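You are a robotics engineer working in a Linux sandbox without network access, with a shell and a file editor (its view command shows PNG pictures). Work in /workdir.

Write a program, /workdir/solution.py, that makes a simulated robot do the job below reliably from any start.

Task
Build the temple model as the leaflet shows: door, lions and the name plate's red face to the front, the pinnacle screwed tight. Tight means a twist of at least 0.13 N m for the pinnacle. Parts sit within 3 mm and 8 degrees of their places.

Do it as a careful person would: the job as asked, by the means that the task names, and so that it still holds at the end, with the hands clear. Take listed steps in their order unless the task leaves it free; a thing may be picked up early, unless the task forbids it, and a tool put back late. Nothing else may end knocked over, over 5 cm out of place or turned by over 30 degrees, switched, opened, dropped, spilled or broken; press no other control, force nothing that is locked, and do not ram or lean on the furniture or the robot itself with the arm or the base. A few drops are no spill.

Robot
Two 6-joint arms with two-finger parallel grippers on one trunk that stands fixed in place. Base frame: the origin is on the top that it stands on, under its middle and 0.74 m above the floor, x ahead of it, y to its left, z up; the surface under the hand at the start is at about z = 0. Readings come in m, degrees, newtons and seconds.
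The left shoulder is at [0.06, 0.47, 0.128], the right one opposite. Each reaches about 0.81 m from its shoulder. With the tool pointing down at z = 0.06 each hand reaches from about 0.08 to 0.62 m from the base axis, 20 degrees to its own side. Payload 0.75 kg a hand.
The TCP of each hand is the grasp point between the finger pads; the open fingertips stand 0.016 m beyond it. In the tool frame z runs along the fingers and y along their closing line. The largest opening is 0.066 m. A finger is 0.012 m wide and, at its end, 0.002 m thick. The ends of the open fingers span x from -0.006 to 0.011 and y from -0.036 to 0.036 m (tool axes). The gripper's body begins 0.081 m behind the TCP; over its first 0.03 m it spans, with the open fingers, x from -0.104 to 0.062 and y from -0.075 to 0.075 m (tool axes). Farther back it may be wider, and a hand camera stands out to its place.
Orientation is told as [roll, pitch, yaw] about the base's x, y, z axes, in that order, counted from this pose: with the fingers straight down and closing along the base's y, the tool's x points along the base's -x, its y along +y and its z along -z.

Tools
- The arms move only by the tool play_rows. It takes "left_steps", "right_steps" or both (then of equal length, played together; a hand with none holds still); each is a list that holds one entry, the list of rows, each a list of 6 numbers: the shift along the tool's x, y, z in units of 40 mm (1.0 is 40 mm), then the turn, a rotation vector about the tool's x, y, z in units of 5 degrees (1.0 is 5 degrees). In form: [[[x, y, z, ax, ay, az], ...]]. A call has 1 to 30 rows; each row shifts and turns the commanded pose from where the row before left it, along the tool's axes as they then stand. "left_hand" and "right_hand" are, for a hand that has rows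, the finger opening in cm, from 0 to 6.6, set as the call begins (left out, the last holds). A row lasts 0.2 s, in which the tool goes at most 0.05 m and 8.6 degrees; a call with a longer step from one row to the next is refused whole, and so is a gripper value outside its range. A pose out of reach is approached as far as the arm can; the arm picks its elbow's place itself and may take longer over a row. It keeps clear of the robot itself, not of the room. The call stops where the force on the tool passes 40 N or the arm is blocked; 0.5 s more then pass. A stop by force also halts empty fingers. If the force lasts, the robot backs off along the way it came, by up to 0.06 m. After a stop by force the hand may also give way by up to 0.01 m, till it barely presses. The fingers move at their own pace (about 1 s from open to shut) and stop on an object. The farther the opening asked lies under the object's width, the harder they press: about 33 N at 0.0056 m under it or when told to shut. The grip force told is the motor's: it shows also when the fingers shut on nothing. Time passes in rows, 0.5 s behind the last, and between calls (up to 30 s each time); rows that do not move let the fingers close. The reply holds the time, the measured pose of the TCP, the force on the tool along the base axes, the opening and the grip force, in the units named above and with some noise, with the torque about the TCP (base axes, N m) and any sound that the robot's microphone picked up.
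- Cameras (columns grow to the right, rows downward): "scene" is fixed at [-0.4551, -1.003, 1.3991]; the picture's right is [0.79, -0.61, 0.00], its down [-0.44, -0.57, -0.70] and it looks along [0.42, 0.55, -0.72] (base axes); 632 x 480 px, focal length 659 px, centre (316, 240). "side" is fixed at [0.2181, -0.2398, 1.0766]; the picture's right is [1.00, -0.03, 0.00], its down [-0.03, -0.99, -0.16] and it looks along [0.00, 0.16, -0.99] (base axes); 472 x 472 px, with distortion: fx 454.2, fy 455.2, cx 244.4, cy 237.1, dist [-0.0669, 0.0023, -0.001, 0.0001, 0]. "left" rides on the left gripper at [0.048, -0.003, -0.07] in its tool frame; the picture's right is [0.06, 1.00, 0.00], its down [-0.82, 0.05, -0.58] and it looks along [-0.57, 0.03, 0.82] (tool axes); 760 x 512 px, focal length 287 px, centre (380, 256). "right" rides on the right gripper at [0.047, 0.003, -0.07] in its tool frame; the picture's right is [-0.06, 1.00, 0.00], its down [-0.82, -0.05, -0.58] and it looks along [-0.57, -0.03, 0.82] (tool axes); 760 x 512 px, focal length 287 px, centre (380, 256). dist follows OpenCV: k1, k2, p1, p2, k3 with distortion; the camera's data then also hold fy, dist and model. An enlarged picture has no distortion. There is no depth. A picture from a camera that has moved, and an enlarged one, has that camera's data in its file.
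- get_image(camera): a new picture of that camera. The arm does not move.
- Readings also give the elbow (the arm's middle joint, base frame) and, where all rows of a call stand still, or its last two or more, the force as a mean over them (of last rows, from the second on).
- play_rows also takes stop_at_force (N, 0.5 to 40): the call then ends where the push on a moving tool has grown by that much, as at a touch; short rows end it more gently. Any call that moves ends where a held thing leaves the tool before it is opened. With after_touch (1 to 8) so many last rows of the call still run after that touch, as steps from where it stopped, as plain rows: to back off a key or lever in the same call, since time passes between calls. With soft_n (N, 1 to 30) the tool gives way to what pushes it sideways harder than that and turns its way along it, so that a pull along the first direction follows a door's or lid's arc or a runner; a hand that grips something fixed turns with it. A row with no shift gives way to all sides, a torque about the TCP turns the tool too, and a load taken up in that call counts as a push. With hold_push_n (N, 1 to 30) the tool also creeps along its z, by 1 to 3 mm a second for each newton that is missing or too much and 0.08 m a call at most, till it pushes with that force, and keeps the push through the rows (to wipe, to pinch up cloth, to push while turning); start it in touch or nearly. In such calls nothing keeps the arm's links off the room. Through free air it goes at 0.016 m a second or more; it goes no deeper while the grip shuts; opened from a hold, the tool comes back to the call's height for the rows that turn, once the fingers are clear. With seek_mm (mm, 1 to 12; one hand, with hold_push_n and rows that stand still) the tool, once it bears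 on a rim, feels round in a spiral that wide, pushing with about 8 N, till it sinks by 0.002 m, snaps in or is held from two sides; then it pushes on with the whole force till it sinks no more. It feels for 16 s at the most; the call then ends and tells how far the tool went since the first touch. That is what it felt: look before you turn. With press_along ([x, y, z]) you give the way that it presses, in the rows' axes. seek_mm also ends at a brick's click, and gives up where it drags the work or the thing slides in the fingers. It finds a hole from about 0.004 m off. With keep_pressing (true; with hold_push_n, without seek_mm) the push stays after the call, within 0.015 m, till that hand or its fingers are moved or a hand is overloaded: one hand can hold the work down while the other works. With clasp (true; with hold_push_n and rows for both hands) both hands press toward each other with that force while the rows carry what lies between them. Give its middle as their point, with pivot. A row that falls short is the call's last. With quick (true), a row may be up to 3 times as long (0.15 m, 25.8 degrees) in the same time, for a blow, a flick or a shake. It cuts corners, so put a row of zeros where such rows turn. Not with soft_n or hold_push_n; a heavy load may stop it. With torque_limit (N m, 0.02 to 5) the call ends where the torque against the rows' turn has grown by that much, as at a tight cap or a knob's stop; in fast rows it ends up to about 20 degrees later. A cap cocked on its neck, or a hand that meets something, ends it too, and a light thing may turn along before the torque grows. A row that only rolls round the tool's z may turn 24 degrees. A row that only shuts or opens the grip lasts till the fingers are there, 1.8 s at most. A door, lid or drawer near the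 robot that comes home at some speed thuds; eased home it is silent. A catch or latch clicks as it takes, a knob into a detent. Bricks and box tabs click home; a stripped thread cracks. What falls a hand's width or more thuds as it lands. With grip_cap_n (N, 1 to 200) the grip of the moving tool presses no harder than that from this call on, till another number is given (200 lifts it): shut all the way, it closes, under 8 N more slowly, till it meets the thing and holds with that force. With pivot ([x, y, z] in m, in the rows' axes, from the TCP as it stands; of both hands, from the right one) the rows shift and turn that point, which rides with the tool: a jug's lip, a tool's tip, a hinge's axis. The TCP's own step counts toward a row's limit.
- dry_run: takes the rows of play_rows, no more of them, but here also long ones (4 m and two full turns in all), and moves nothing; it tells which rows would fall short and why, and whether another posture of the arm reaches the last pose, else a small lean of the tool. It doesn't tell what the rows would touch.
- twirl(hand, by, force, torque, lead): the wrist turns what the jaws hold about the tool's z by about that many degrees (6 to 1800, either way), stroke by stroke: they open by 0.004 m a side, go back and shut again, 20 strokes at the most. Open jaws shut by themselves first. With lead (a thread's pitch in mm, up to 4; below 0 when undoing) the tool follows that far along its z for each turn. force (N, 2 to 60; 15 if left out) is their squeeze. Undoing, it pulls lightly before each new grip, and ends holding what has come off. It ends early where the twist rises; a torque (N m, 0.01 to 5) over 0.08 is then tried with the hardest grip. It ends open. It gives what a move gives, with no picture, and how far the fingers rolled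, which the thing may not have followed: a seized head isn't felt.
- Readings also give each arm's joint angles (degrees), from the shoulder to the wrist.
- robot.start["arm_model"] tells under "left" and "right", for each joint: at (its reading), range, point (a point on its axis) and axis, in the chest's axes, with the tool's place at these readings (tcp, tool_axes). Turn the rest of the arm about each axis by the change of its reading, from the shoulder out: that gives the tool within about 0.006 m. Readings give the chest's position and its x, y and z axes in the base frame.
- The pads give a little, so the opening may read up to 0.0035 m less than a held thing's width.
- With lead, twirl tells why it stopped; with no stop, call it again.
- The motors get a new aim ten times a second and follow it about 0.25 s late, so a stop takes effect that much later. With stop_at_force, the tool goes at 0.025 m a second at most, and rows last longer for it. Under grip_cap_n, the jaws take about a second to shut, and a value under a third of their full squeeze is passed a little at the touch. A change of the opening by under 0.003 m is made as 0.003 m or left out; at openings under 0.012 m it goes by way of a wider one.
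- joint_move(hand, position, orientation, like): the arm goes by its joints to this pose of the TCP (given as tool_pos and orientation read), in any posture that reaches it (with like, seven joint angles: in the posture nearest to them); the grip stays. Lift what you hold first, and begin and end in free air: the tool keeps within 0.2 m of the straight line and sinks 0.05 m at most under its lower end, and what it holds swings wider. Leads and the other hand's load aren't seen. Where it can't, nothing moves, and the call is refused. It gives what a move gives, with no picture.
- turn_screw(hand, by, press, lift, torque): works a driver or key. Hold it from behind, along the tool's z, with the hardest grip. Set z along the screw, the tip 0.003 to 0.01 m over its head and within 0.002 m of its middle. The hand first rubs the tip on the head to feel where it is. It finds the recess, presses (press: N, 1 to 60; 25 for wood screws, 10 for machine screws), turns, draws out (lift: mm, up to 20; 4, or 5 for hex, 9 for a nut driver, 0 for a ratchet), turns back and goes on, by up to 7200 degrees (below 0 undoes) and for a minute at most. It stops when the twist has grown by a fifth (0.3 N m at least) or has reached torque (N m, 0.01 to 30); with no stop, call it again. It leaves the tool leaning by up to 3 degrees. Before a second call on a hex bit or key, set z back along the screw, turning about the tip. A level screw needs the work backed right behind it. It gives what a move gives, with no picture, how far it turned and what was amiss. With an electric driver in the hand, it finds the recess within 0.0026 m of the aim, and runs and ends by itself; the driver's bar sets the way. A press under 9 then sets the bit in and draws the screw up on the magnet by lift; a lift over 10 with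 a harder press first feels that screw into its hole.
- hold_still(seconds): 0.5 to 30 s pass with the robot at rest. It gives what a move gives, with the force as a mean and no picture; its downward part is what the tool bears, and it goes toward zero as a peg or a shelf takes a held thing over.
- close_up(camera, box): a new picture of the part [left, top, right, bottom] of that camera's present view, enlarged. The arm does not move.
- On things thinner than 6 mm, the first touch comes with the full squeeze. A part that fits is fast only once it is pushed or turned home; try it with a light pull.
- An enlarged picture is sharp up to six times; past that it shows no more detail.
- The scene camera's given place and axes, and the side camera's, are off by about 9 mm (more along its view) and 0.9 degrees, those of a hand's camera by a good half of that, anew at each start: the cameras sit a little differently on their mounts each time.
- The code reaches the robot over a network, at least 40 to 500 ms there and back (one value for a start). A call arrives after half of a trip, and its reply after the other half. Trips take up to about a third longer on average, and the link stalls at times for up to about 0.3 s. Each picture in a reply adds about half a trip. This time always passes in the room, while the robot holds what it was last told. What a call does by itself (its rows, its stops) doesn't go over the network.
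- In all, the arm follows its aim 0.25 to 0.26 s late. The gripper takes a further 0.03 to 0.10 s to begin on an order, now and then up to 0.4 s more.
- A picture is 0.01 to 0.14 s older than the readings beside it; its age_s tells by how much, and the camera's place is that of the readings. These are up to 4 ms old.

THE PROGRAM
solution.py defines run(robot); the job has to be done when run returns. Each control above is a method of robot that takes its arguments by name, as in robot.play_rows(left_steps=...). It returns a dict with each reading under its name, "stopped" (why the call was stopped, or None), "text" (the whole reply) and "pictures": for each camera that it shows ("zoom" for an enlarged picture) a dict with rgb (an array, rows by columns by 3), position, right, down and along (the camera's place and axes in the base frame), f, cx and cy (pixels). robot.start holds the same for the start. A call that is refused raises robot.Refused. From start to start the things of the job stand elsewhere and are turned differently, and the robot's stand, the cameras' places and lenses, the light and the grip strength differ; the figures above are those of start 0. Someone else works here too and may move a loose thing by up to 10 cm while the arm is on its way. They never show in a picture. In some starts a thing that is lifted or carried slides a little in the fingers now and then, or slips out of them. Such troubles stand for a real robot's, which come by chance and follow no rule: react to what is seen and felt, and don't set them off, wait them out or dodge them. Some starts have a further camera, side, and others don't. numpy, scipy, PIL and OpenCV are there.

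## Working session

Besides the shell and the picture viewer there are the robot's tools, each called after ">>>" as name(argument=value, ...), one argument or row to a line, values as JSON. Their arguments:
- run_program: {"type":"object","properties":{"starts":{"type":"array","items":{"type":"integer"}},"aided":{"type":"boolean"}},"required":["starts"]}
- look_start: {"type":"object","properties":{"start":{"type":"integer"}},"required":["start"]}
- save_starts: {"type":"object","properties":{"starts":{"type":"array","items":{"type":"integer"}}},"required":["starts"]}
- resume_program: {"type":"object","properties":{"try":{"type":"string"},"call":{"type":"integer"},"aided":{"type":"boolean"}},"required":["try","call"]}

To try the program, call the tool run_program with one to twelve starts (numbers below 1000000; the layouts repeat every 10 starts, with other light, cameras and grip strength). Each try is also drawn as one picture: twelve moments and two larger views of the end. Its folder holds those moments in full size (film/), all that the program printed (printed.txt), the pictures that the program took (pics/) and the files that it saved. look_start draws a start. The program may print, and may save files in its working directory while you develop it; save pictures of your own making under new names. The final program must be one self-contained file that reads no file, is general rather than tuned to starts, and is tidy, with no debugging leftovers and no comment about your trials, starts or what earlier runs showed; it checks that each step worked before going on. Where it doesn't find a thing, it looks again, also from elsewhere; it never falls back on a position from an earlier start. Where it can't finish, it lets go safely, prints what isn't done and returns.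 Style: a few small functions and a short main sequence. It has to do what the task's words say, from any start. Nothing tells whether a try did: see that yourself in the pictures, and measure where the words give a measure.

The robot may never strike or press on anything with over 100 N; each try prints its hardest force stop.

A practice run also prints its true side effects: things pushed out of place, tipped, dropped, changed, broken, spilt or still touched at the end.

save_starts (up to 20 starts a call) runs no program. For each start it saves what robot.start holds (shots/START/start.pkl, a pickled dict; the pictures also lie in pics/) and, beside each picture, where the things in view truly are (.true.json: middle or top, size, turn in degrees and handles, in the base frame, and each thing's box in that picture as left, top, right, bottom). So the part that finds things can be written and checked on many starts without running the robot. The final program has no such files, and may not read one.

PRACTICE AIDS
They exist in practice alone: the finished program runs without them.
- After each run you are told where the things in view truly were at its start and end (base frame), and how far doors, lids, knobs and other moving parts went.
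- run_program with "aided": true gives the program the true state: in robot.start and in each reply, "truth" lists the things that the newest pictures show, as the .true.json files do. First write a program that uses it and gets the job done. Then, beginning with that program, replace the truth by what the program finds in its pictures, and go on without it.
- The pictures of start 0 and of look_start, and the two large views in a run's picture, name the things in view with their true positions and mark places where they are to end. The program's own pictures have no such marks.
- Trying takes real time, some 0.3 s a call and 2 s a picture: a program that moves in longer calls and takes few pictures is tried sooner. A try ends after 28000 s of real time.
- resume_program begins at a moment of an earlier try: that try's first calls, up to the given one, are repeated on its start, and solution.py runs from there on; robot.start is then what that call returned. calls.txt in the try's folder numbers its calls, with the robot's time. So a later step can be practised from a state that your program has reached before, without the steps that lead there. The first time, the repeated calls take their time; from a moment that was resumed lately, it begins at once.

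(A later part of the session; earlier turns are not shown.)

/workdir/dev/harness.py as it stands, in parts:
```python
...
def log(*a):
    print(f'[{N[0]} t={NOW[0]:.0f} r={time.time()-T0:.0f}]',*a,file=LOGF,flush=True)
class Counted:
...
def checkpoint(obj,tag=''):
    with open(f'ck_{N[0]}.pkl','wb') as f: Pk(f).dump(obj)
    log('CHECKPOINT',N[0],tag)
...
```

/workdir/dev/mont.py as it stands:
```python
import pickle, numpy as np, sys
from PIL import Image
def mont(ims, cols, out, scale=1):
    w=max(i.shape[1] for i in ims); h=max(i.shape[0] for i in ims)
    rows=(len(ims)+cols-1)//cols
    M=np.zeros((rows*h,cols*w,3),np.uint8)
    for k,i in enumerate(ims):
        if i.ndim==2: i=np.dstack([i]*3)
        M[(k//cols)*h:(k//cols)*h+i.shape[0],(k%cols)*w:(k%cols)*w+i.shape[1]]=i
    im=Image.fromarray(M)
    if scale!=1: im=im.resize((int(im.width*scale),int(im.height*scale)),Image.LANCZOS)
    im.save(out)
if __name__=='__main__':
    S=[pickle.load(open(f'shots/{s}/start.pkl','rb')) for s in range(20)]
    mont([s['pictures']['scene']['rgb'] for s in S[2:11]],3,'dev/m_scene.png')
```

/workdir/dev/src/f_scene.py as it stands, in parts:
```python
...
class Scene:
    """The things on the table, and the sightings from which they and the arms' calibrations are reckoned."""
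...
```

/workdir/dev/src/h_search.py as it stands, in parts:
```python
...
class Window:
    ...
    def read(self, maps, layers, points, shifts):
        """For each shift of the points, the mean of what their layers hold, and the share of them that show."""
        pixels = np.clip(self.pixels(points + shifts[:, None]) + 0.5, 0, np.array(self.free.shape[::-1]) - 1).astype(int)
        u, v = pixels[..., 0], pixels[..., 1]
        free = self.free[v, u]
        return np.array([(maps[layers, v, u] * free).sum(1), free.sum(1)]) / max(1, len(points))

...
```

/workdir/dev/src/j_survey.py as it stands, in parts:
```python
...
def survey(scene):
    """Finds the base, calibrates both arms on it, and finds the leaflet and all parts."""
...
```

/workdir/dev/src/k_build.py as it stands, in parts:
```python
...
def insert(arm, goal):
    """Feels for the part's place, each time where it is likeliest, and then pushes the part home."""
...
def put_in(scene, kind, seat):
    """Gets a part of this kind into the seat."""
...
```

```bash
cd /workdir/dev; cat src/k_build.py; cat lib.py harness.py show.py ed.py fake.py s1.py s5.py; cat ../solution.py
```

```text
# ---------------------------------------------------------------- taking and setting down

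ROUGH = np.array([1.3, 1.3, 1.5, 2 * DEG, 2 * DEG, 2.5 * DEG])
FINE = np.array([0.4, 0.4, 2.0, 1.3 * DEG, 1.3 * DEG, 1 * DEG])
SEATED = doubt((0.7, 0.7, 0.4), (0.3, 0.3, 2))


def held_pose(arm):
    return arm.tool() @ arm.load.T


def holding(arm, T):
    """The tool's pose that brings the held part to this pose."""
    return T @ inv(arm.load.T)


def look_at_load(arm, covariance):
    """Measures how the part sits in the fingers; returns how well it matched."""
    view = arm.snap(apply(held_pose(arm), arm.load.shape.points), 8)
    tool = arm.tool(view.q)
    view.blind, seen = view.blind[:1], Body(arm.load.shape, tool @ arm.load.T)
    match = refit(view, seen, [], covariance, 5, 0.55)
    if match > 0.4:
        arm.load.T = inv(tool) @ seen.T
    return match


def in_fingers(arm, slide, swing):
    tool = arm.tool()
    return doubt((slide, 0.5, slide), (0.7, swing, 0.7), tool[:3, :3], held_pose(arm)[:3, 3] - apply(tool, PADS))


def lose(scene, body):
    scene.things.remove(body)
    scene.lost.append((body.kind, body.middle))


def take(scene, arm, body, grasp, width):
    """Looks at a part from above its grasp, takes it and lifts it."""
    go(scene, arm, arm.solve(backed(body.T @ grasp, standoff(body.kind) + 20)))
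    if not sight(scene, arm, body, 10, 6):
        lose(scene, body)
        raise Trouble('the %s is not where it was' % body.kind.name)
    T = body.T @ grasp
    arm.follow(arm.line(backed(T, 8)), 14, **{arm.hand + '_hand': min(width + 14, OPEN) / 10})
    arm.settle(backed(T, 8), PADS, 1.5 * ROUGH)
    arm.follow(arm.line(T), 6)
    arm.settle(T, PADS, ROUGH)
    arm.grip(0)
    if abs(arm.width + 1.2 - width) > min(3.5, width / 2):
        withdraw(arm, body.kind, width + 14)
        lose(scene, body)
        raise Trouble('the fingers missed the %s' % body.kind.name)
    scene.things.remove(body)
    arm.load = Body(body.shape, inv(arm.tool()) @ body.T, body.kind)
    arm.load.width = arm.width
    look_at_load(arm, doubt((1.5, 1.5, 0.15), (0.7, 0.7, 2)))
    arm.follow(arm.line(lifted(arm.tool(), 28)), 12)
    check_grip(arm)


def withdraw(arm, kind, opening):
    arm.grip(opening)
    arm.follow(arm.line(backed(arm.tool(), standoff(kind))), 12)


def let_go(arm):
    """Opens the fingers and backs off; returns where the part was left."""
    arm.relax()
    kind, T, arm.load = arm.load.kind, held_pose(arm), None
    withdraw(arm, kind, arm.width + 11)
    return T


def set_down(scene, arm, goal):
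    """Stands the held part on the table."""
    kind = arm.load.kind
    go(scene, arm, arm.solve(holding(arm, lifted(goal, 25))))
    look_at_load(arm, in_fingers(arm, 1, 2))
    arm.follow(arm.line(holding(arm, lifted(goal, -2))), 7, free=False)
    T = let_go(arm)
    return enrol(scene, None, kind, flat(*T[:2, 3], 0, yaw_of(T)) if T[2, 2] > 0.8 else T)


def enter(arm, rim):
    """One try at getting the part into its place from just above; returns where it came to rest, from the rim.

    The shoulder alone makes the last of the way, so that the other joints' friction holds the aim."""
    q = arm.solve(holding(arm, rim))
    sink = np.eye(6)[1] / -arm.chain.jacobian(q, arm.load.T[:3, 3])[2, 1]
    hover = arm.tool(q - 3.5 * sink)
    arm.follow(arm.line(hover), 10)
    arm.settle(hover, arm.load.T[:3, 3], FINE)
    arm.follow([arm.q + sink * (held_pose(arm)[2, 3] - rim[2, 3] + 5)], 10, free=False)
    check_grip(arm)
    return gap(held_pose(arm), rim)


def insert(arm, goal):
    """Feels for the part's place, each time where it is likeliest, and then pushes the part home."""
    kind = arm.load.kind
    guesses = RANDOM.normal(size=(500, 3)) * RANDOM.choice((0.6, 1.4), (500, 1)) * (1, 1, 0)
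    near, odds, aim = norm(guesses[:, None] - guesses, axis=2) < 0.7, np.ones(500), np.zeros(3)
    for _ in range(12):
        rest = enter(arm, pose(aim) @ lifted(goal, kind.goes_in))
        aim = aim + rest[:3] * (1, 1, 0)
        if rest[2] < -2.8:
            arm.follow(arm.line(holding(arm, pose(aim) @ lifted(goal, -4))), 5, free=False)
            return
        odds *= 1 - 0.85 * (norm(guesses - aim, axis=1) < 0.7)
        aim = guesses[(near @ odds).argmax()]
    arm.follow(arm.line(lifted(arm.tool(), 20)), 10)
    raise Trouble("the %s won't go into its place" % kind.name)


def table_poses(scene, body, rest, tilts=(0,)):
    """Poses in which the part may be left on the table for a while."""
    spots = free_spots(scene, body, np.array([280, np.clip(body.T[1, 3], -300, 100)]), 245)
    spots = spots[norm(spots - (body.T[:2, 3] + scene.base.T[:2, 3]) / 2, axis=1).argsort()][:90:3]
    tilted = [pose(UP * abs(np.sin(tilt * DEG)) * body.shape.size[0] / 2, rot((0, tilt * DEG, 0))) @ rest for tilt in tilts]
    turns = range(0, 360 // (rest[2, 2] < 0.9 or body.kind.turns or 360), 30)
    return [flat(*spot, 0, turn * DEG) @ T for spot in spots for turn in turns for T in tilted]


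def seat_of(scene, seat):
    """The thing that a seat lies on, and the seat in that thing's frame."""
    below = [body for body in scene.things if body.placed and body.kind.top and body.kind.turns]
    if seat[2, 3] < TERRACE_TOP or not below:
        return scene.base, seat
    anchor = max(below, key=lambda body: body.T[2, 3])
    return anchor, inv(anchor.seat) @ seat


def carry(scene, body, seat):
    """Moves a part to its seat, or else to where it can be taken better; True if it is in its seat."""
    kind = body.kind
    seats = turns_of(seat, range(0, 360, 360 // (kind.turns or 12)))
    if body.upright:
        plan = plan_move(scene, body, [scene.base.T @ T for T in seats], kind.goes_in + 22, table_poses(scene, body, np.eye(4)))
    else:
        lying = pose(-body.T[:3, 3] * (1, 1, 0)) @ body.T
        plan = plan_move(scene, body, table_poses(scene, body, np.eye(4), (0, 18, -18)), 25, table_poses(scene, body, lying))
    if plan is None:
        raise Trouble("the %s can't be taken where it is" % kind.name)
    arm, index, goal, direct = plan
    grasp, width = (values[index] for values in grasps_of(kind))
    if not (direct and body.upright):
        take(scene, arm, body, grasp, width)
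        set_down(scene, arm, goal)
        return False
    seat = inv(scene.base.T) @ goal
    anchor, offset = seat_of(scene, seat)
    if kind in TOWER:
        go(scene, arm, arm.solve(lifted(goal, kind.goes_in + 22) @ grasp))
        sight(scene, arm, anchor, 4)
    take(scene, arm, body, grasp, width)
    go(scene, arm, arm.solve(holding(arm, lifted(anchor.T @ offset, kind.goes_in + 22))))
    look_at_load(arm, in_fingers(arm, 1, 2))
    if kind not in TOWER or kind.shape.size[0] < 60:
        sight(scene, arm, anchor, 3)
    insert(arm, anchor.T @ offset)
    body = scene.add(kind, let_go(arm), doubt(2, 2))
    body.seat, body.views = seat, None
    return check_seat(scene, arm, body, anchor.T @ offset)


def check_seat(scene, arm, body, goal):
    """Looks whether the part sits in its place."""
    view = arm.snap(body.points, 12)
    seen = measure(scene, view, body, 5, 0)
    if seen is None:
        lose(scene, body)
        raise Trouble("the %s didn't stay where it was put" % body.kind.name)
    miss = gap(seen.T, goal)
    if norm(miss[:3]) > 3 and body.kind is not PINNACLE or norm(miss[3:5]) > 6 * DEG:
        body.T = body.expected = seen.T
        return False
    body.T, body.expected, body.prior, body.placed = goal, goal, inv(SEATED), True
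    learn(scene, view, body, seen)
    return True


def recover(scene):
    """After a mishap: notes what has left the fingers, stands down what hasn't, and looks for what is lost."""
    for arm in scene.arms:
        if arm.load and arm.width < 0.3 * arm.load.width:
            scene.lost.append((arm.load.kind, held_pose(arm)[:3, 3]))
            arm.load = None
        if arm.load:
            body = Body(arm.load.shape, held_pose(arm), arm.load.kind)
            moves = Moves(scene, body, table_poses(scene, body, np.eye(4)), 25)
            a, g = scene.arms.index(arm), norm(moves.grasps - inv(arm.load.T), axis=(1, 2)).argmin()
            while not moves.confirm(a, moves.cost[a, :, g].argmin(), g):
                pass
            set_down(scene, arm, moves.poses[moves.cost[a, :, g].argmin()])
        elif arm.width < 40:
            arm.grip(OPEN)
    while scene.lost:
        look_for(scene, *scene.lost[0])
        del scene.lost[0]


def put_in(scene, kind, seat):
    """Gets a part of this kind into the seat."""
    for _ in range(8):
        try:
            recover(scene)
            loose = [body for body in scene.things if body.kind is kind and not body.placed]
            body = min(loose, key=lambda body: norm(body.middle - apply(scene.base.T, seat[:3, 3])))
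            if kind in FRONTS and body.views:
                body = find_front(scene, body)
            if carry(scene, body, seat):
                return
        except Trouble as trouble:
            print(trouble)
    raise Trouble('the %s is not in its place' % kind.name)
# dev helpers: loads all the source parts into this namespace
import glob as _g, os, pickle, sys, time, json
for _f in sorted(_g.glob('/workdir/dev/src/*.py')):
    exec(compile(open(_f).read(), _f, 'exec'))
from mont import mont
np.set_printoptions(precision=2,suppress=True,linewidth=170)
def draw(view,bodies,screens=(),spacing=3,col=(0,255,0),scale=1):
    im=np.ascontiguousarray(view.rgb.astype(np.uint8))
    if scale!=1: im=cv2.resize(im,None,fx=scale,fy=scale,interpolation=cv2.INTER_CUBIC if scale>1 else cv2.INTER_AREA)
    for b in bodies:
        _,px,_=outline(view,b,[o for o in list(bodies)+list(screens) if o is not b],spacing/scale)
        for u,v in (px+0.5)*scale-0.5: im[int(round(v)):int(round(v))+2,int(round(u))]=col
    return im
# dev harness: logging, overlays, checkpoints.  exec'd after lib
import builtins
LOGF=open('log.txt','w'); N=[0]; T0=time.time(); NOW=[0]; PIC=[0]; U6=np.array([1,1,1,DEG,DEG,DEG])
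def log(*a):
    print(f'[{N[0]} t={NOW[0]:.0f} r={time.time()-T0:.0f}]',*a,file=LOGF,flush=True)
class Counted:
    def __init__(s,r): s._r=r; s.start=r.start; s.Refused=r.Refused; s.truth={}
    def __getattr__(s,n):
        if n.startswith('_'): raise AttributeError(n)
        def call(**k):
            N[0]+=1
            try: r=getattr(s._r,n)(**k)
            except s.Refused as e: log('REFUSED',n,e); raise
            NOW[0]=r.get('t',NOW[0])
            if r.get('stopped'): log('STOPPED',n,r['stopped'])
            if 'truth' in r: s.truth=r['truth']
            t=r.get('text','')
            for line in t.split('\n'):
                if any(w in line.lower() for w in('sound','heard','thud','click','crack')): log('TEXT',line)
            if n=='twirl' or k.get('seek_mm'): log('TEXT',t)
            return r
        return call
def wrap(owner,name,after):
    f=getattr(owner,name) if isinstance(owner,type) else owner[name]
    def g(*a,**k):
        n=N[0]; r=f(*a,**k); after(r,N[0]-n,*a,**k); return r
    setattr(owner,name,g) if isinstance(owner,type) else owner.__setitem__(name,g)
SAVE=[True]; KINDS=[BASE,STAIR,LION,STUPA,PLATE,*TOWER,BLOCK,LEAFLET,UNSEEN]
def kname(body): return next((k.name for k in KINDS if k.shape is body.shape),'tips').replace(' ','_')
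LAST={}
_refit=refit
def refit(view,body,screens,cov,*a):
    T=body.T; m=_refit(view,body,screens,cov,*a)
    if SAVE[0]:
        PIC[0]+=1; name=kname(body); who=sys._getframe(1).f_code.co_name
        log(f'  fit {PIC[0]} {who} {name} {view.arm.hand} m={m:.2f}'+(f" s={LAST['s']:.2f}" if who!='look_at_load' else ''),gap(body.T,T)/U6)
        cv2.imwrite(f'fit_{PIC[0]:03d}_{name}.jpg',draw(view,[body],screens,5)[...,::-1],[1,88])
    return m
wrap(globals(),'search',lambda r,n,*a,**k:LAST.update(s=r[0]))
wrap(globals(),'measure',lambda r,n,s,v,b,*a:log('  measure',kname(b),None if r is None else gap(r.T,b.T)/U6))
wrap(globals(),'find',lambda r,n,s,v,k,*a:log(' find',k.name,round(r[0],2),None if r[1] is None else (r[1][:3,3].round(),round(yaw_of(r[1])/DEG),round(np.arccos(min(1,r[1][2,2]))/DEG))))
wrap(globals(),'front_evidence',lambda r,n,s,b:log(' front',b.kind.name,r))
wrap(globals(),'calibrate',lambda r,n,s,a:log('CAL',a.hand,a.errors[:6]/DEG,a.errors[12:18]/U6,s.base.T[:3,3],yaw_of(s.base.T)/DEG))
wrap(globals(),'plan_move',lambda r,n,s,b,*a:log('PLAN',b.kind.name,b.T[:3,3].round(),r and (r[0].hand,'lean',round(np.arccos(-grasps_of(b.kind)[0][r[1]][2,2])/DEG),r[2][:3,3].round(),r[3])))
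wrap(globals(),'insert',lambda r,n,a,g:log(' down',gap(held_pose(a),g)/U6,a.reply[a.hand+'_wrist_force']))
wrap(globals(),'check_seat',lambda r,n,s,a,b,g:log('SEAT',b.kind.name,r,gap(b.T,g)/U6))
wrap(Arm,'settle',lambda r,n,a,T,p,tol,**k:(n or not r) and log('  settle',r,n,gap(T@pose(p),a.tool()@pose(p))/U6))
wrap(Arm,'grip',lambda r,n,a,w,*x,**k:log('  grip',round(w,1),'->',a.width,a.reply[a.hand+'_grasp_force']))
wrap(globals(),'enter',lambda r,n,a,*x,**k:log(' enter',r/U6,'F',a.reply[a.hand+'_wrist_force']))
wrap(globals(),'go',lambda r,n,s,a,q,*x,**k:log('  go',a.hand,n,a.tool()[:3,3].round()))
def print(*a,**k):
    if k: return builtins.print(*a,**k)
    log('PRINT',*a); builtins.print(*a)
class Pk(pickle.Pickler):
    def persistent_id(s,o):
        if isinstance(o,Counted): return ('robot',0)
        if isinstance(o,View) and not hasattr(o,'saving'):
            if not hasattr(o,'file'):
                o.file=os.path.abspath(f'view_{id(o)}.png'); cv2.imwrite(o.file,o.rgb)
            return ('view',(o.file,o.f,o.centre,o.size,o.q,o.arm.hand,o.riders))
        for i,k in enumerate(KINDS):
            if o is k: return ('kind',i)
            if o is k.shape: return ('shape',i)
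    def reducer_override(s,o):
        if isinstance(o,type) and globals().get(o.__name__) is o and o.__module__ in(__name__,'builtins','lib'): return (eval,('__import__("builtins").DEVNS["%s"]'%o.__name__,))
        return NotImplemented
import builtins; builtins.DEVNS=globals()
def checkpoint(obj,tag=''):
    with open(f'ck_{N[0]}.pkl','wb') as f: Pk(f).dump(obj)
    log('CHECKPOINT',N[0],tag)
def restore(path,robot):
    class Up(pickle.Unpickler):
        def persistent_load(s,p):
            if p[0]=='view':
                if p[1][0] not in vs:
                    v=vs[p[1][0]]=View.__new__(View); v.file,v.f,v.centre,v.size,v.q,v.arm,v.riders=p[1]; v.rgb=cv2.imread(v.file)
                return vs[p[1][0]]
            return robot if p[0]=='robot' else KINDS[p[1]] if p[0]=='kind' else KINDS[p[1]].shape
    vs={}; N[0]=int(path.split('_')[-1][:-4]); S=Up(open(path,'rb')).load()
    for v in vs.values(): v.arm=S.arms[v.arm=='right']; v.refresh()
    return S
NAMES={'temple base':BASE,'stair':STAIR,'guardian lion':LION,'little stupa':STUPA,'name plate':PLATE,'slotted block':BLOCK,'leaflet':LEAFLET,**{k.name:k for k in TOWER}}
def truthT(t):
    k=NAMES[t['name']]
    return flat(t['centre'][0]*1000,t['centre'][1]*1000,5*(k is PLATE),(t['yaw']+90)*DEG)
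import sys,glob,cv2,numpy as np
sys.path.insert(0,'/workdir/dev')
from mont import mont
d=glob.glob(f'/workdir/runs/{sys.argv[1]}*')[0]; ims=[]
for n in sys.argv[2].split(','):
    for k in (range(int(n.split('-')[0]),int(n.split('-')[1])+1) if '-' in n else [int(n)]):
        for f in glob.glob(f'{d}/fit_{k:03d}_*'):
            im=cv2.imread(f)[...,::-1]; s=float(sys.argv[4]) if len(sys.argv)>4 else .7
            im=np.ascontiguousarray(cv2.resize(im,None,fx=s,fy=s,interpolation=cv2.INTER_AREA)); cv2.putText(im,str(k),(5,20),0,.7,(0,255,255),2); ims.append(im)
mont(ims,int(sys.argv[3]) if len(sys.argv)>3 else 3,'/workdir/dev/m.png')
def sub(p,*pairs):
    p='/workdir/dev/'+p; s=open(p).read()
    for a,b in pairs:
        assert a in s,(p,a)
        s=s.replace(a,b)
    open(p,'w').write(s)
# kinematic stand-in for the robot, to catch plain bugs
import sys,pickle,os,numpy as np
os.makedirs('/tmp/fk',exist_ok=True); os.chdir('/tmp/fk')
ns={'__name__':'solution'}; exec(open('/workdir/solution.py').read(),ns); globals().update({k:v for k,v in ns.items() if k!='__name__'})
st=pickle.load(open('/workdir/runs/010_start3/log.pkl','rb'))[0]
class R:
    class Refused(Exception): pass
    def __init__(s): s.start=st; s.T={h:read_pose(st,h) for h in('left','right')}; s.K={h:Chain(st,h) for h in s.T}; s.w={h:.066 for h in s.T}; s.t=0; s.M={h:inv(s.T[h])@camera_pose(st['pictures'][h]) for h in s.T}
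    def rep(s):
        r=dict(t=s.t,stopped=None,text='')
        for h,T in s.T.items():
            K=s.K[h]; q=K.inverse(T); q=q-SAG*K.levers(q); T=K.forward(q)
            r.update({h+'_tool_pos':T[:3,3]/1000,h+'_orientation':Rotation.from_matrix(T[:3,:3]@DOWN).as_euler('xyz',degrees=True),h+'_joint angles':np.insert(q*K.sign/DEG,2,0),h+'_width':s.w[h],h+'_grasp_force':0,h+'_wrist_force':[0,0,0]})
        return r
    def joint_move(s,hand,position,orientation,like): s.T[hand]=read_pose({'a_tool_pos':position,'a_orientation':orientation},'a'); return s.rep()
    def play_rows(s,**k):
        for h in s.T:
            if h+'_hand' in k: s.w[h]=k[h+'_hand']/100 or WIDTH[0]/1000
            for r in k.get(h+'_steps',[[]])[0]:
                r=np.array(r); assert norm(r[:3])<1.25 and norm(r[3:])<1.72; s.T[h]=s.T[h]@pose(r[:3]*40,rot(r[3:]*5*DEG)); s.t+=.2
        s.t+=.7; return s.rep()
    def get_image(s,camera,key=None):
        C=read_pose(s.rep(),camera)@s.M[camera]; return dict(pictures={key or camera:{**st['pictures'][camera],'position':C[:3,3]/1000,'right':C[:3,0],'down':C[:3,1],'along':C[:3,2]}})
    def close_up(s,camera,box): return s.get_image(camera,'zoom')
WIDTH=[22]
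run(R()); print(open('log.txt').read())
exec(open('/workdir/dev/lib.py').read())
os.makedirs('/tmp/fk',exist_ok=True); os.chdir('/tmp/fk'); exec(open('/workdir/dev/harness.py').read()); SAVE[0]=False; os.chdir('/workdir')
print=builtins.print
class Rb:
    def __init__(s,st): s.start=st
def load(n):
    st,rec=pickle.load(open(_g.glob(f'/workdir/runs/01[234]_start{n}/rec.pkl')[-1],'rb'))
    arms=[Arm(Rb(st),h) for h in('left','right')]; V={}
    for tag,h,q,w,d in rec:
        a=arms[h=='right']; a.q=q; a.width=w
        V.setdefault((tag,h),[]).append(View(d,a,a.chain.refine(q,camera_pose(d)@inv(a.mount))))
    return st,arms,V
def calibrated(n):
    st,arms,V=load(n); errs,B=pickle.load(open(f'/workdir/dev/cal_{n}.pkl','rb'))
    for a,e in zip(arms,errs): a.errors=e
    for vs in V.values():
        for v in vs: v.refresh()
    tb=[truthT(t) for t in st['truth'] if t['name']=='temple base'][0]; G=B@inv(tb)
    th={}
    for s in (n,n-10,n-20):
        tr=st['truth'] if s==n else sum([json.load(open(f)) if isinstance(json.load(open(f)),list) else json.load(open(f)).get('things',[]) for f in _g.glob(f'/workdir/shots/{s}/pics/*.true.json')],[])
        for t in tr:
            if t['name'] in NAMES: th.setdefault((t['name'],round(t['centre'][0],2),round(t['centre'][1],2)),t)
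    bodies=[]
    for t in th.values():
        b=Body(NAMES[t['name']].shape,G@truthT(t),NAMES[t['name']]); b.t=t
        if not any(o.kind is b.kind and norm(o.T[:3,3]-b.T[:3,3])<20 for o in bodies): bodies.append(b)
    return st,arms,V,bodies
ALL=(20,21,22,23,25,26,27,28,29)
exec(open('/workdir/dev/s1.py').read())
for n in map(int,sys.argv[1:]):
    st,arms,V=load(n); vs=V['survey','left']+V['survey','right']
    for a in arms: a.table=table_chroma(V['survey',a.hand])
    pl=list(itertools.islice(likely_places(vs,BASE,FLOOR[::3],[]),2))
    st,arms,V,B=calibrated(n)
    for a in arms: a.table=table_chroma(V['survey',a.hand])
    vs=V['survey','left']+V['survey','right']; S=Scene(arms); S.things=[b for b in B if b.kind is BASE]; S.base=S.things[0]; S.base.expected=S.base.T; S.base.prior=inv(doubt((30,30,.05),(.02,.02,10)))
    for a in arms:
        view=V['tips',a.hand][0]; view.blind, tips = [], Body(fingertips(a.width), a.tool(view.q)); S.sightings.append(Sighting(view, tips, [], None))
        for v in V['base',a.hand]:
            b=Body(BASE.shape,S.base.T)
            if fit([v],b,[],doubt(3,1))>.6: S.sightings.append(Sighting(v,b,[],S.base))
    B0=S.base.T; learn_from(S,vs,S.base); print(n,'base',*[(p-S.things[0].T[:3,3])[:2].round() for p in pl],end=' '); t=time.time()
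    for kind in [LEAFLET]+LOOSE:
        sc,T=find(S,vs,kind,FLOOR); tr=[b for b in B if b.kind is kind]; body=enrol(S,vs,kind,T); learn_from(S,vs*(kind in TOWER[:6]),body); e=''; T=B0@inv(S.base.T)@body.T
        if tr:
            b=min(tr,key=lambda b:norm(b.middle-T[:3,3])); per=360/(kind.turns or 360); d=norm((apply(T,kind.shape.middle)-b.middle)[:2]); y=((yaw_of(T)-yaw_of(b.T))/DEG+per/2)%per-per/2
            if d>2.5 or abs(y)>4 or sc<.9: e=f"[{kind.name} {d:.0f} {y:.0f} {np.arccos(T[2,2])/DEG:.0f}]"
        print(f'{sc:.2f}{e}',end=' ')
    print(f'{time.time()-t:.0f}s',len(S.sightings),np.percentile([s.miss for s in S.sightings],(50,90,100)),*[front_evidence(S,b) for b in S.things if b.kind in FRONTS])
import sys
sys.path.insert(0,'/workdir/dev')
exec(open('/workdir/dev/lib.py').read()); exec(open('/workdir/dev/harness.py').read())
def run(robot):
    robot=Counted(robot); rec=[]
    def keep(tag,a,data): rec.append((tag,a.hand,a.q,a.width,data))
    try:
        arms=[Arm(robot,h) for h in('left','right')]; S=Scene(arms)
        for y in (-350,350): S.add(UNSEEN,flat(0,y))
        base=[Body(BASE.shape,truthT(t),BASE) for t in robot.start['truth'] if t['name']=='temple base'][0]
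        for a in arms[::-1]:
            park(S,S.other(a))
            cells=CELLS[CELLS[:,1]*np.sign(a.chain.shoulder[1])>-90]
            for q in survey_postures(S,a,cells):
                go(S,a,q)
                for b in BAND: keep('survey',a,robot.close_up(camera=a.hand,box=b)['pictures']['zoom'])
            keep('tips',a,robot.close_up(camera=a.hand,box=a.frame(apply(a.tool(), fingertips(a.width).edges[:, :3]), 10))['pictures']['zoom'])
            done=[]; things=S.things
            for n in range(5):
                q,eyes=viewpoints(a,base.middle,210,35); cloud=S.obstacles(a)
                cost=a.chain.strain(q)/2-3*np.minimum(1.2,np.min([norm((q-d)[:,3:]*(1.5,1.5,1),axis=1) for d in done+[a.q]],axis=0))
                k=next(k for k in cost.argsort() if clearance(a,q[k],a.width,cloud)>35)
                go(S,a,q[k]); done.append(a.q)
                keep('base',a,robot.close_up(camera=a.hand,box=a.frame(apply(base.T,base.shape.points),25))['pictures']['zoom'])
    except Exception:
        import traceback; log(traceback.format_exc())
    pickle.dump((robot.start,rec),open('rec.pkl','wb'))
```

```bash
cd /workdir; ls; ls runs; ls start0/pics; ls runs/011*; cat start0/pics/000_side.true.json | head -c 3000; nproc; free -m
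```

```text
dev
pics
runs
shots
solution.py
start0
002_start1
003_start1
004_start1
005_start1
006_start1
007_start1
008_start1
009_start1
010_start3
010_start5
011_start3
012_start20
012_start21
013_start22
013_start23
013_start24
013_start25
013_start26
013_start27
013_start28
013_start29
000_left.json
000_left.png
000_right.json
000_right.png
000_scene.json
000_scene.png
000_side.json
000_side.png
calls.txt
ck_34.pkl
ck_57.pkl
film
film.png
fit_001_tips.jpg
fit_002_base.jpg
fit_003_base.jpg
fit_004_base.jpg
fit_005_base.jpg
fit_006_base.jpg
fit_007_base.jpg
fit_008_base.jpg
fit_009_tips.jpg
fit_010_base.jpg
fit_011_base.jpg
fit_012_base.jpg
fit_013_base.jpg
fit_014_base.jpg
fit_015_base.jpg
fit_016_base.jpg
fit_017_stair.jpg
fit_018_stair.jpg
fit_019_stair.jpg
fit_020_base.jpg
fit_021_stair.jpg
fit_022_stair.jpg
fit_023_lion.jpg
log.txt
pics
printed.txt
solution.py
2
               total        used        free      shared  buff/cache   available
Mem:            3984         290        3785          13          64        3693
Swap:              0           0           0cat: start0/pics/000_side.true.json: No such file or directory
```

View /workdir/start0/pics/000_scene.png

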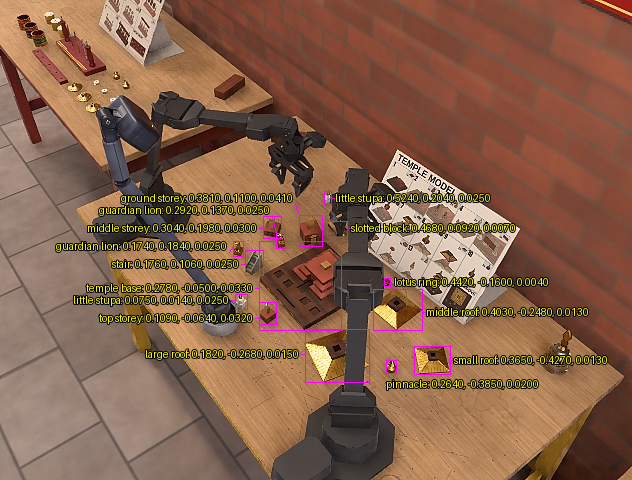

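```bash
cd /workdir; cat > dev/main_dev.py <<'EOF'
import sys
sys.path.insert(0,'/workdir/dev')
exec(open('/workdir/dev/lib.py').read()); exec(open('/workdir/dev/harness.py').read())
def run(robot):
    robot=Counted(robot)
    try:
        scene=Scene([Arm(robot,h) for h in('left','right')])
        survey(scene); checkpoint(scene,'survey')
        for k,(kind,seat) in enumerate(STEPS[:-1]):
            put_in(scene,kind,seat); checkpoint(scene,f'step {k} {kind.name}')
    except Exception:
        import traceback; log(traceback.format_exc())
EOF
cp dev/main_dev.py solution.py; cd dev; export OMP_NUM_THREADS=1 OPENBLAS_NUM_THREADS=1; time timeout 500 python3 fake.py | cut -c1-200 | tail -40
```

```text
[10 t=14 r=1]   go left 1 [275. 402. 315.]
[14 t=22 r=1]   go left 2 [479. 329. 301.]
[17 t=26 r=1]   go left 1 [203. 177. 329.]
[20 t=29 r=1]   go left 1 [299. 206. 293.]
[23 t=32 r=1]   go left 1 [173. 180. 296.]
[26 t=36 r=1]   go left 1 [482. 428. 311.]
[29 t=42 r=1]   go left 1 [300. 540. 260.]
[30 t=45 r=1]   go right 2 [ 259. -562.  293.]
[33 t=49 r=1]   go right 1 [ 280. -391.  288.]
[36 t=51 r=1]   go right 1 [ 156. -217.  271.]
[39 t=55 r=1]   go right 1 [ 457. -424.  242.]
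[42 t=59 r=1]   go right 1 [ 461. -256.  274.]
[46 t=67 r=1]   go right 2 [ 180. -159.  322.]
[49 t=71 r=1]   go right 1 [ 380. -221.  298.]
[52 t=74 r=1]   go right 1 [ 370. -270.  283.]
[56 t=74 r=4]   fit 1 see_base base right m=0.00 s=0.00 [0. 0. 0. 0. 0. 0.]
[57 t=74 r=5]   fit 2 see_base base right m=0.00 s=0.00 [0. 0. 0. 0. 0. 0.]
[58 t=74 r=6]   fit 3 see_base base right m=0.00 s=0.00 [0. 0. 0. 0. 0. 0.]
[59 t=74 r=7]   fit 4 see_base base right m=0.00 s=0.00 [0. 0. 0. 0. 0. 0.]
[60 t=74 r=8]   fit 5 see_base base right m=0.00 s=0.00 [0. 0. 0. 0. 0. 0.]
[61 t=74 r=9]   fit 6 see_base base right m=0.00 s=0.00 [0. 0. 0. 0. 0. 0.]
[62 t=74 r=10]   fit 7 see_base base right m=0.00 s=0.00 [0. 0. 0. 0. 0. 0.]
[63 t=74 r=12]   fit 8 see_base base right m=0.00 s=0.00 [0. 0. 0. 0. 0. 0.]
[64 t=74 r=13]   fit 9 see_base base right m=0.00 s=0.00 [0. 0. 0. 0. 0. 0.]
[65 t=74 r=14]   fit 10 see_base base right m=0.00 s=0.00 [0. 0. 0. 0. 0. 0.]
[66 t=74 r=15]   fit 11 see_base base right m=0.00 s=0.00 [0. 0. 0. 0. 0. 0.]
[67 t=74 r=16]   fit 12 see_base base right m=0.00 s=0.00 [0. 0. 0. 0. 0. 0.]
[68 t=74 r=17]   fit 13 see_base base right m=0.00 s=0.00 [0. 0. 0. 0. 0. 0.]
[69 t=74 r=19]   fit 14 see_base base right m=0.00 s=0.00 [0. 0. 0. 0. 0. 0.]
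[69 t=74 r=19] Traceback (most recent call last):
  File "<string>", line 8, in run
  File "/workdir/dev/src/j_survey.py", line 211, in survey
    calibrate(scene, arm)
    ~~~~~~~~~^^^^^^^^^^^^
  File "<string>", line 26, in g
  File "/workdir/dev/src/j_survey.py", line 181, in calibrate
    raise Trouble("the %s arm's camera can't make out the base" % arm.hand)
solution.Trouble: the right arm's camera can't make out the base


real	0m18.954s
user	0m18.683s
sys	0m0.242s
```

>>> run_program(
  starts=[3,0],
  aided=true,
)

```text
start 3: the program ran to its end; ended at 101 s after 75 calls; force stops 0; side effects: none; picture: runs/014_start3/film.png
truly, at the start (base frame, m): stair middle [0.126, -0.061, 0.025], turned -69.0 degrees; guardian lion middle [0.142, 0.003, 0.025], turned 26.0 degrees; guardian lion middle [0.221, 0.185, 0.025], turned 166.0 degrees; little stupa middle [0.534, 0.113, 0.025], turned -129.0 degrees; little stupa middle [0.504, 0.243, 0.025], turned -139.0 degrees; name plate middle [0.596, -0.007, 0.02], turned -77.0 degrees; ground storey middle [0.337, 0.035, 0.041], turned -95.0 degrees; large roof middle [0.28, -0.368, 0.015], turned -88.0 degrees; middle storey middle [0.237, 0.099, 0.03], turned -99.0 degrees; middle roof middle [0.442, -0.349, 0.013], turned -150.0 degrees; top storey middle [0.404, 0.085, 0.032], turned 112.0 degrees; small roof middle [0.462, -0.542, 0.013], turned -161.0 degrees; lotus ring middle [0.198, -0.461, 0.004], turned 92.0 degrees; pinnacle middle [0.126, -0.342, 0.02], turned -92.0 degrees; temple base middle [0.328, -0.15, 0.033], turned -90.0 degrees; slotted block middle [0.596, -0.007, 0.007], turned -77.0 degrees
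truly, at the end (base frame, m): stair middle [0.126, -0.061, 0.025], turned -69.0 degrees; guardian lion middle [0.142, 0.003, 0.025], turned 26.0 degrees; guardian lion middle [0.221, 0.185, 0.025], turned 166.0 degrees; little stupa middle [0.534, 0.113, 0.025], turned -129.0 degrees; little stupa middle [0.504, 0.243, 0.025], turned -139.0 degrees; name plate middle [0.596, -0.007, 0.02], turned -77.0 degrees; ground storey middle [0.337, 0.035, 0.041], turned -95.0 degrees; large roof middle [0.28, -0.368, 0.015], turned -88.0 degrees; middle storey middle [0.237, 0.099, 0.03], turned -99.0 degrees; middle roof middle [0.442, -0.349, 0.013], turned -150.0 degrees; top storey middle [0.404, 0.085, 0.032], turned 112.0 degrees; small roof middle [0.462, -0.542, 0.013], turned -161.0 degrees; lotus ring middle [0.198, -0.461, 0.004], turned 92.0 degrees; pinnacle middle [0.126, -0.342, 0.02], turned -92.0 degrees; temple base middle [0.328, -0.15, 0.033], turned -90.0 degrees; leaflet middle [0.64, -0.285, 0.133], turned -92.0 degrees

start 0: the program ran to its end; ended at 861 s after 570 calls; force stops 0; side effects: none; picture: runs/014_start0/film.png
truly, at the start (base frame, m): stair middle [0.176, 0.106, 0.025], turned -74.0 degrees; guardian lion middle [0.292, 0.137, 0.025], turned -24.0 degrees; guardian lion middle [0.174, 0.184, 0.025], turned -53.0 degrees; little stupa middle [0.524, 0.204, 0.025], turned -70.0 degrees; little stupa middle [0.075, 0.014, 0.025], turned 23.0 degrees; name plate middle [0.468, 0.092, 0.02], turned -97.0 degrees; ground storey middle [0.381, 0.11, 0.041], turned -17.0 degrees; large roof middle [0.182, -0.268, 0.015], turned -105.0 degrees; middle storey middle [0.304, 0.198, 0.03], turned -52.0 degrees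; middle roof middle [0.403, -0.248, 0.013], turned -85.0 degrees; top storey middle [0.109, -0.064, 0.032], turned 96.0 degrees; small roof middle [0.365, -0.427, 0.013], turned 147.0 degrees; lotus ring middle [0.442, -0.16, 0.004], turned 136.0 degrees; pinnacle middle [0.264, -0.385, 0.02], turned -120.0 degrees; temple base middle [0.278, -0.05, 0.033], turned -90.0 degrees; slotted block middle [0.468, 0.092, 0.007], turned -97.0 degrees
truly, at the end (base frame, m): stair middle [0.249, -0.051, 0.037], turned -90.0 degrees; guardian lion middle [0.214, -0.012, 0.037], turned -90.0 degrees; guardian lion middle [0.214, -0.09, 0.037], turned -90.0 degrees; little stupa middle [0.214, -0.133, 0.037], turned 1.0 degrees; little stupa middle [0.214, 0.032, 0.037], turned 90.0 degrees; name plate middle [0.178, -0.05, 0.024], turned 90.0 degrees; ground storey middle [0.315, -0.05, 0.095], turned -90.0 degrees; large roof middle [0.315, -0.05, 0.111], turned -180.0 degrees; middle storey middle [0.315, -0.05, 0.155], turned 1.0 degrees; middle roof middle [0.315, -0.05, 0.16], turned -179.0 degrees; top storey middle [0.316, -0.049, 0.205], turned 1.0 degrees; small roof middle [0.316, -0.049, 0.207], turned -89.0 degrees; lotus ring middle [0.316, -0.049, 0.224], turned 140.0 degrees; pinnacle middle [0.264, -0.385, 0.02], turned -120.0 degrees; temple base middle [0.279, -0.05, 0.033], turned -90.0 degrees; slotted block middle [0.47, 0.091, 0.007], turned -97.0 degrees
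```

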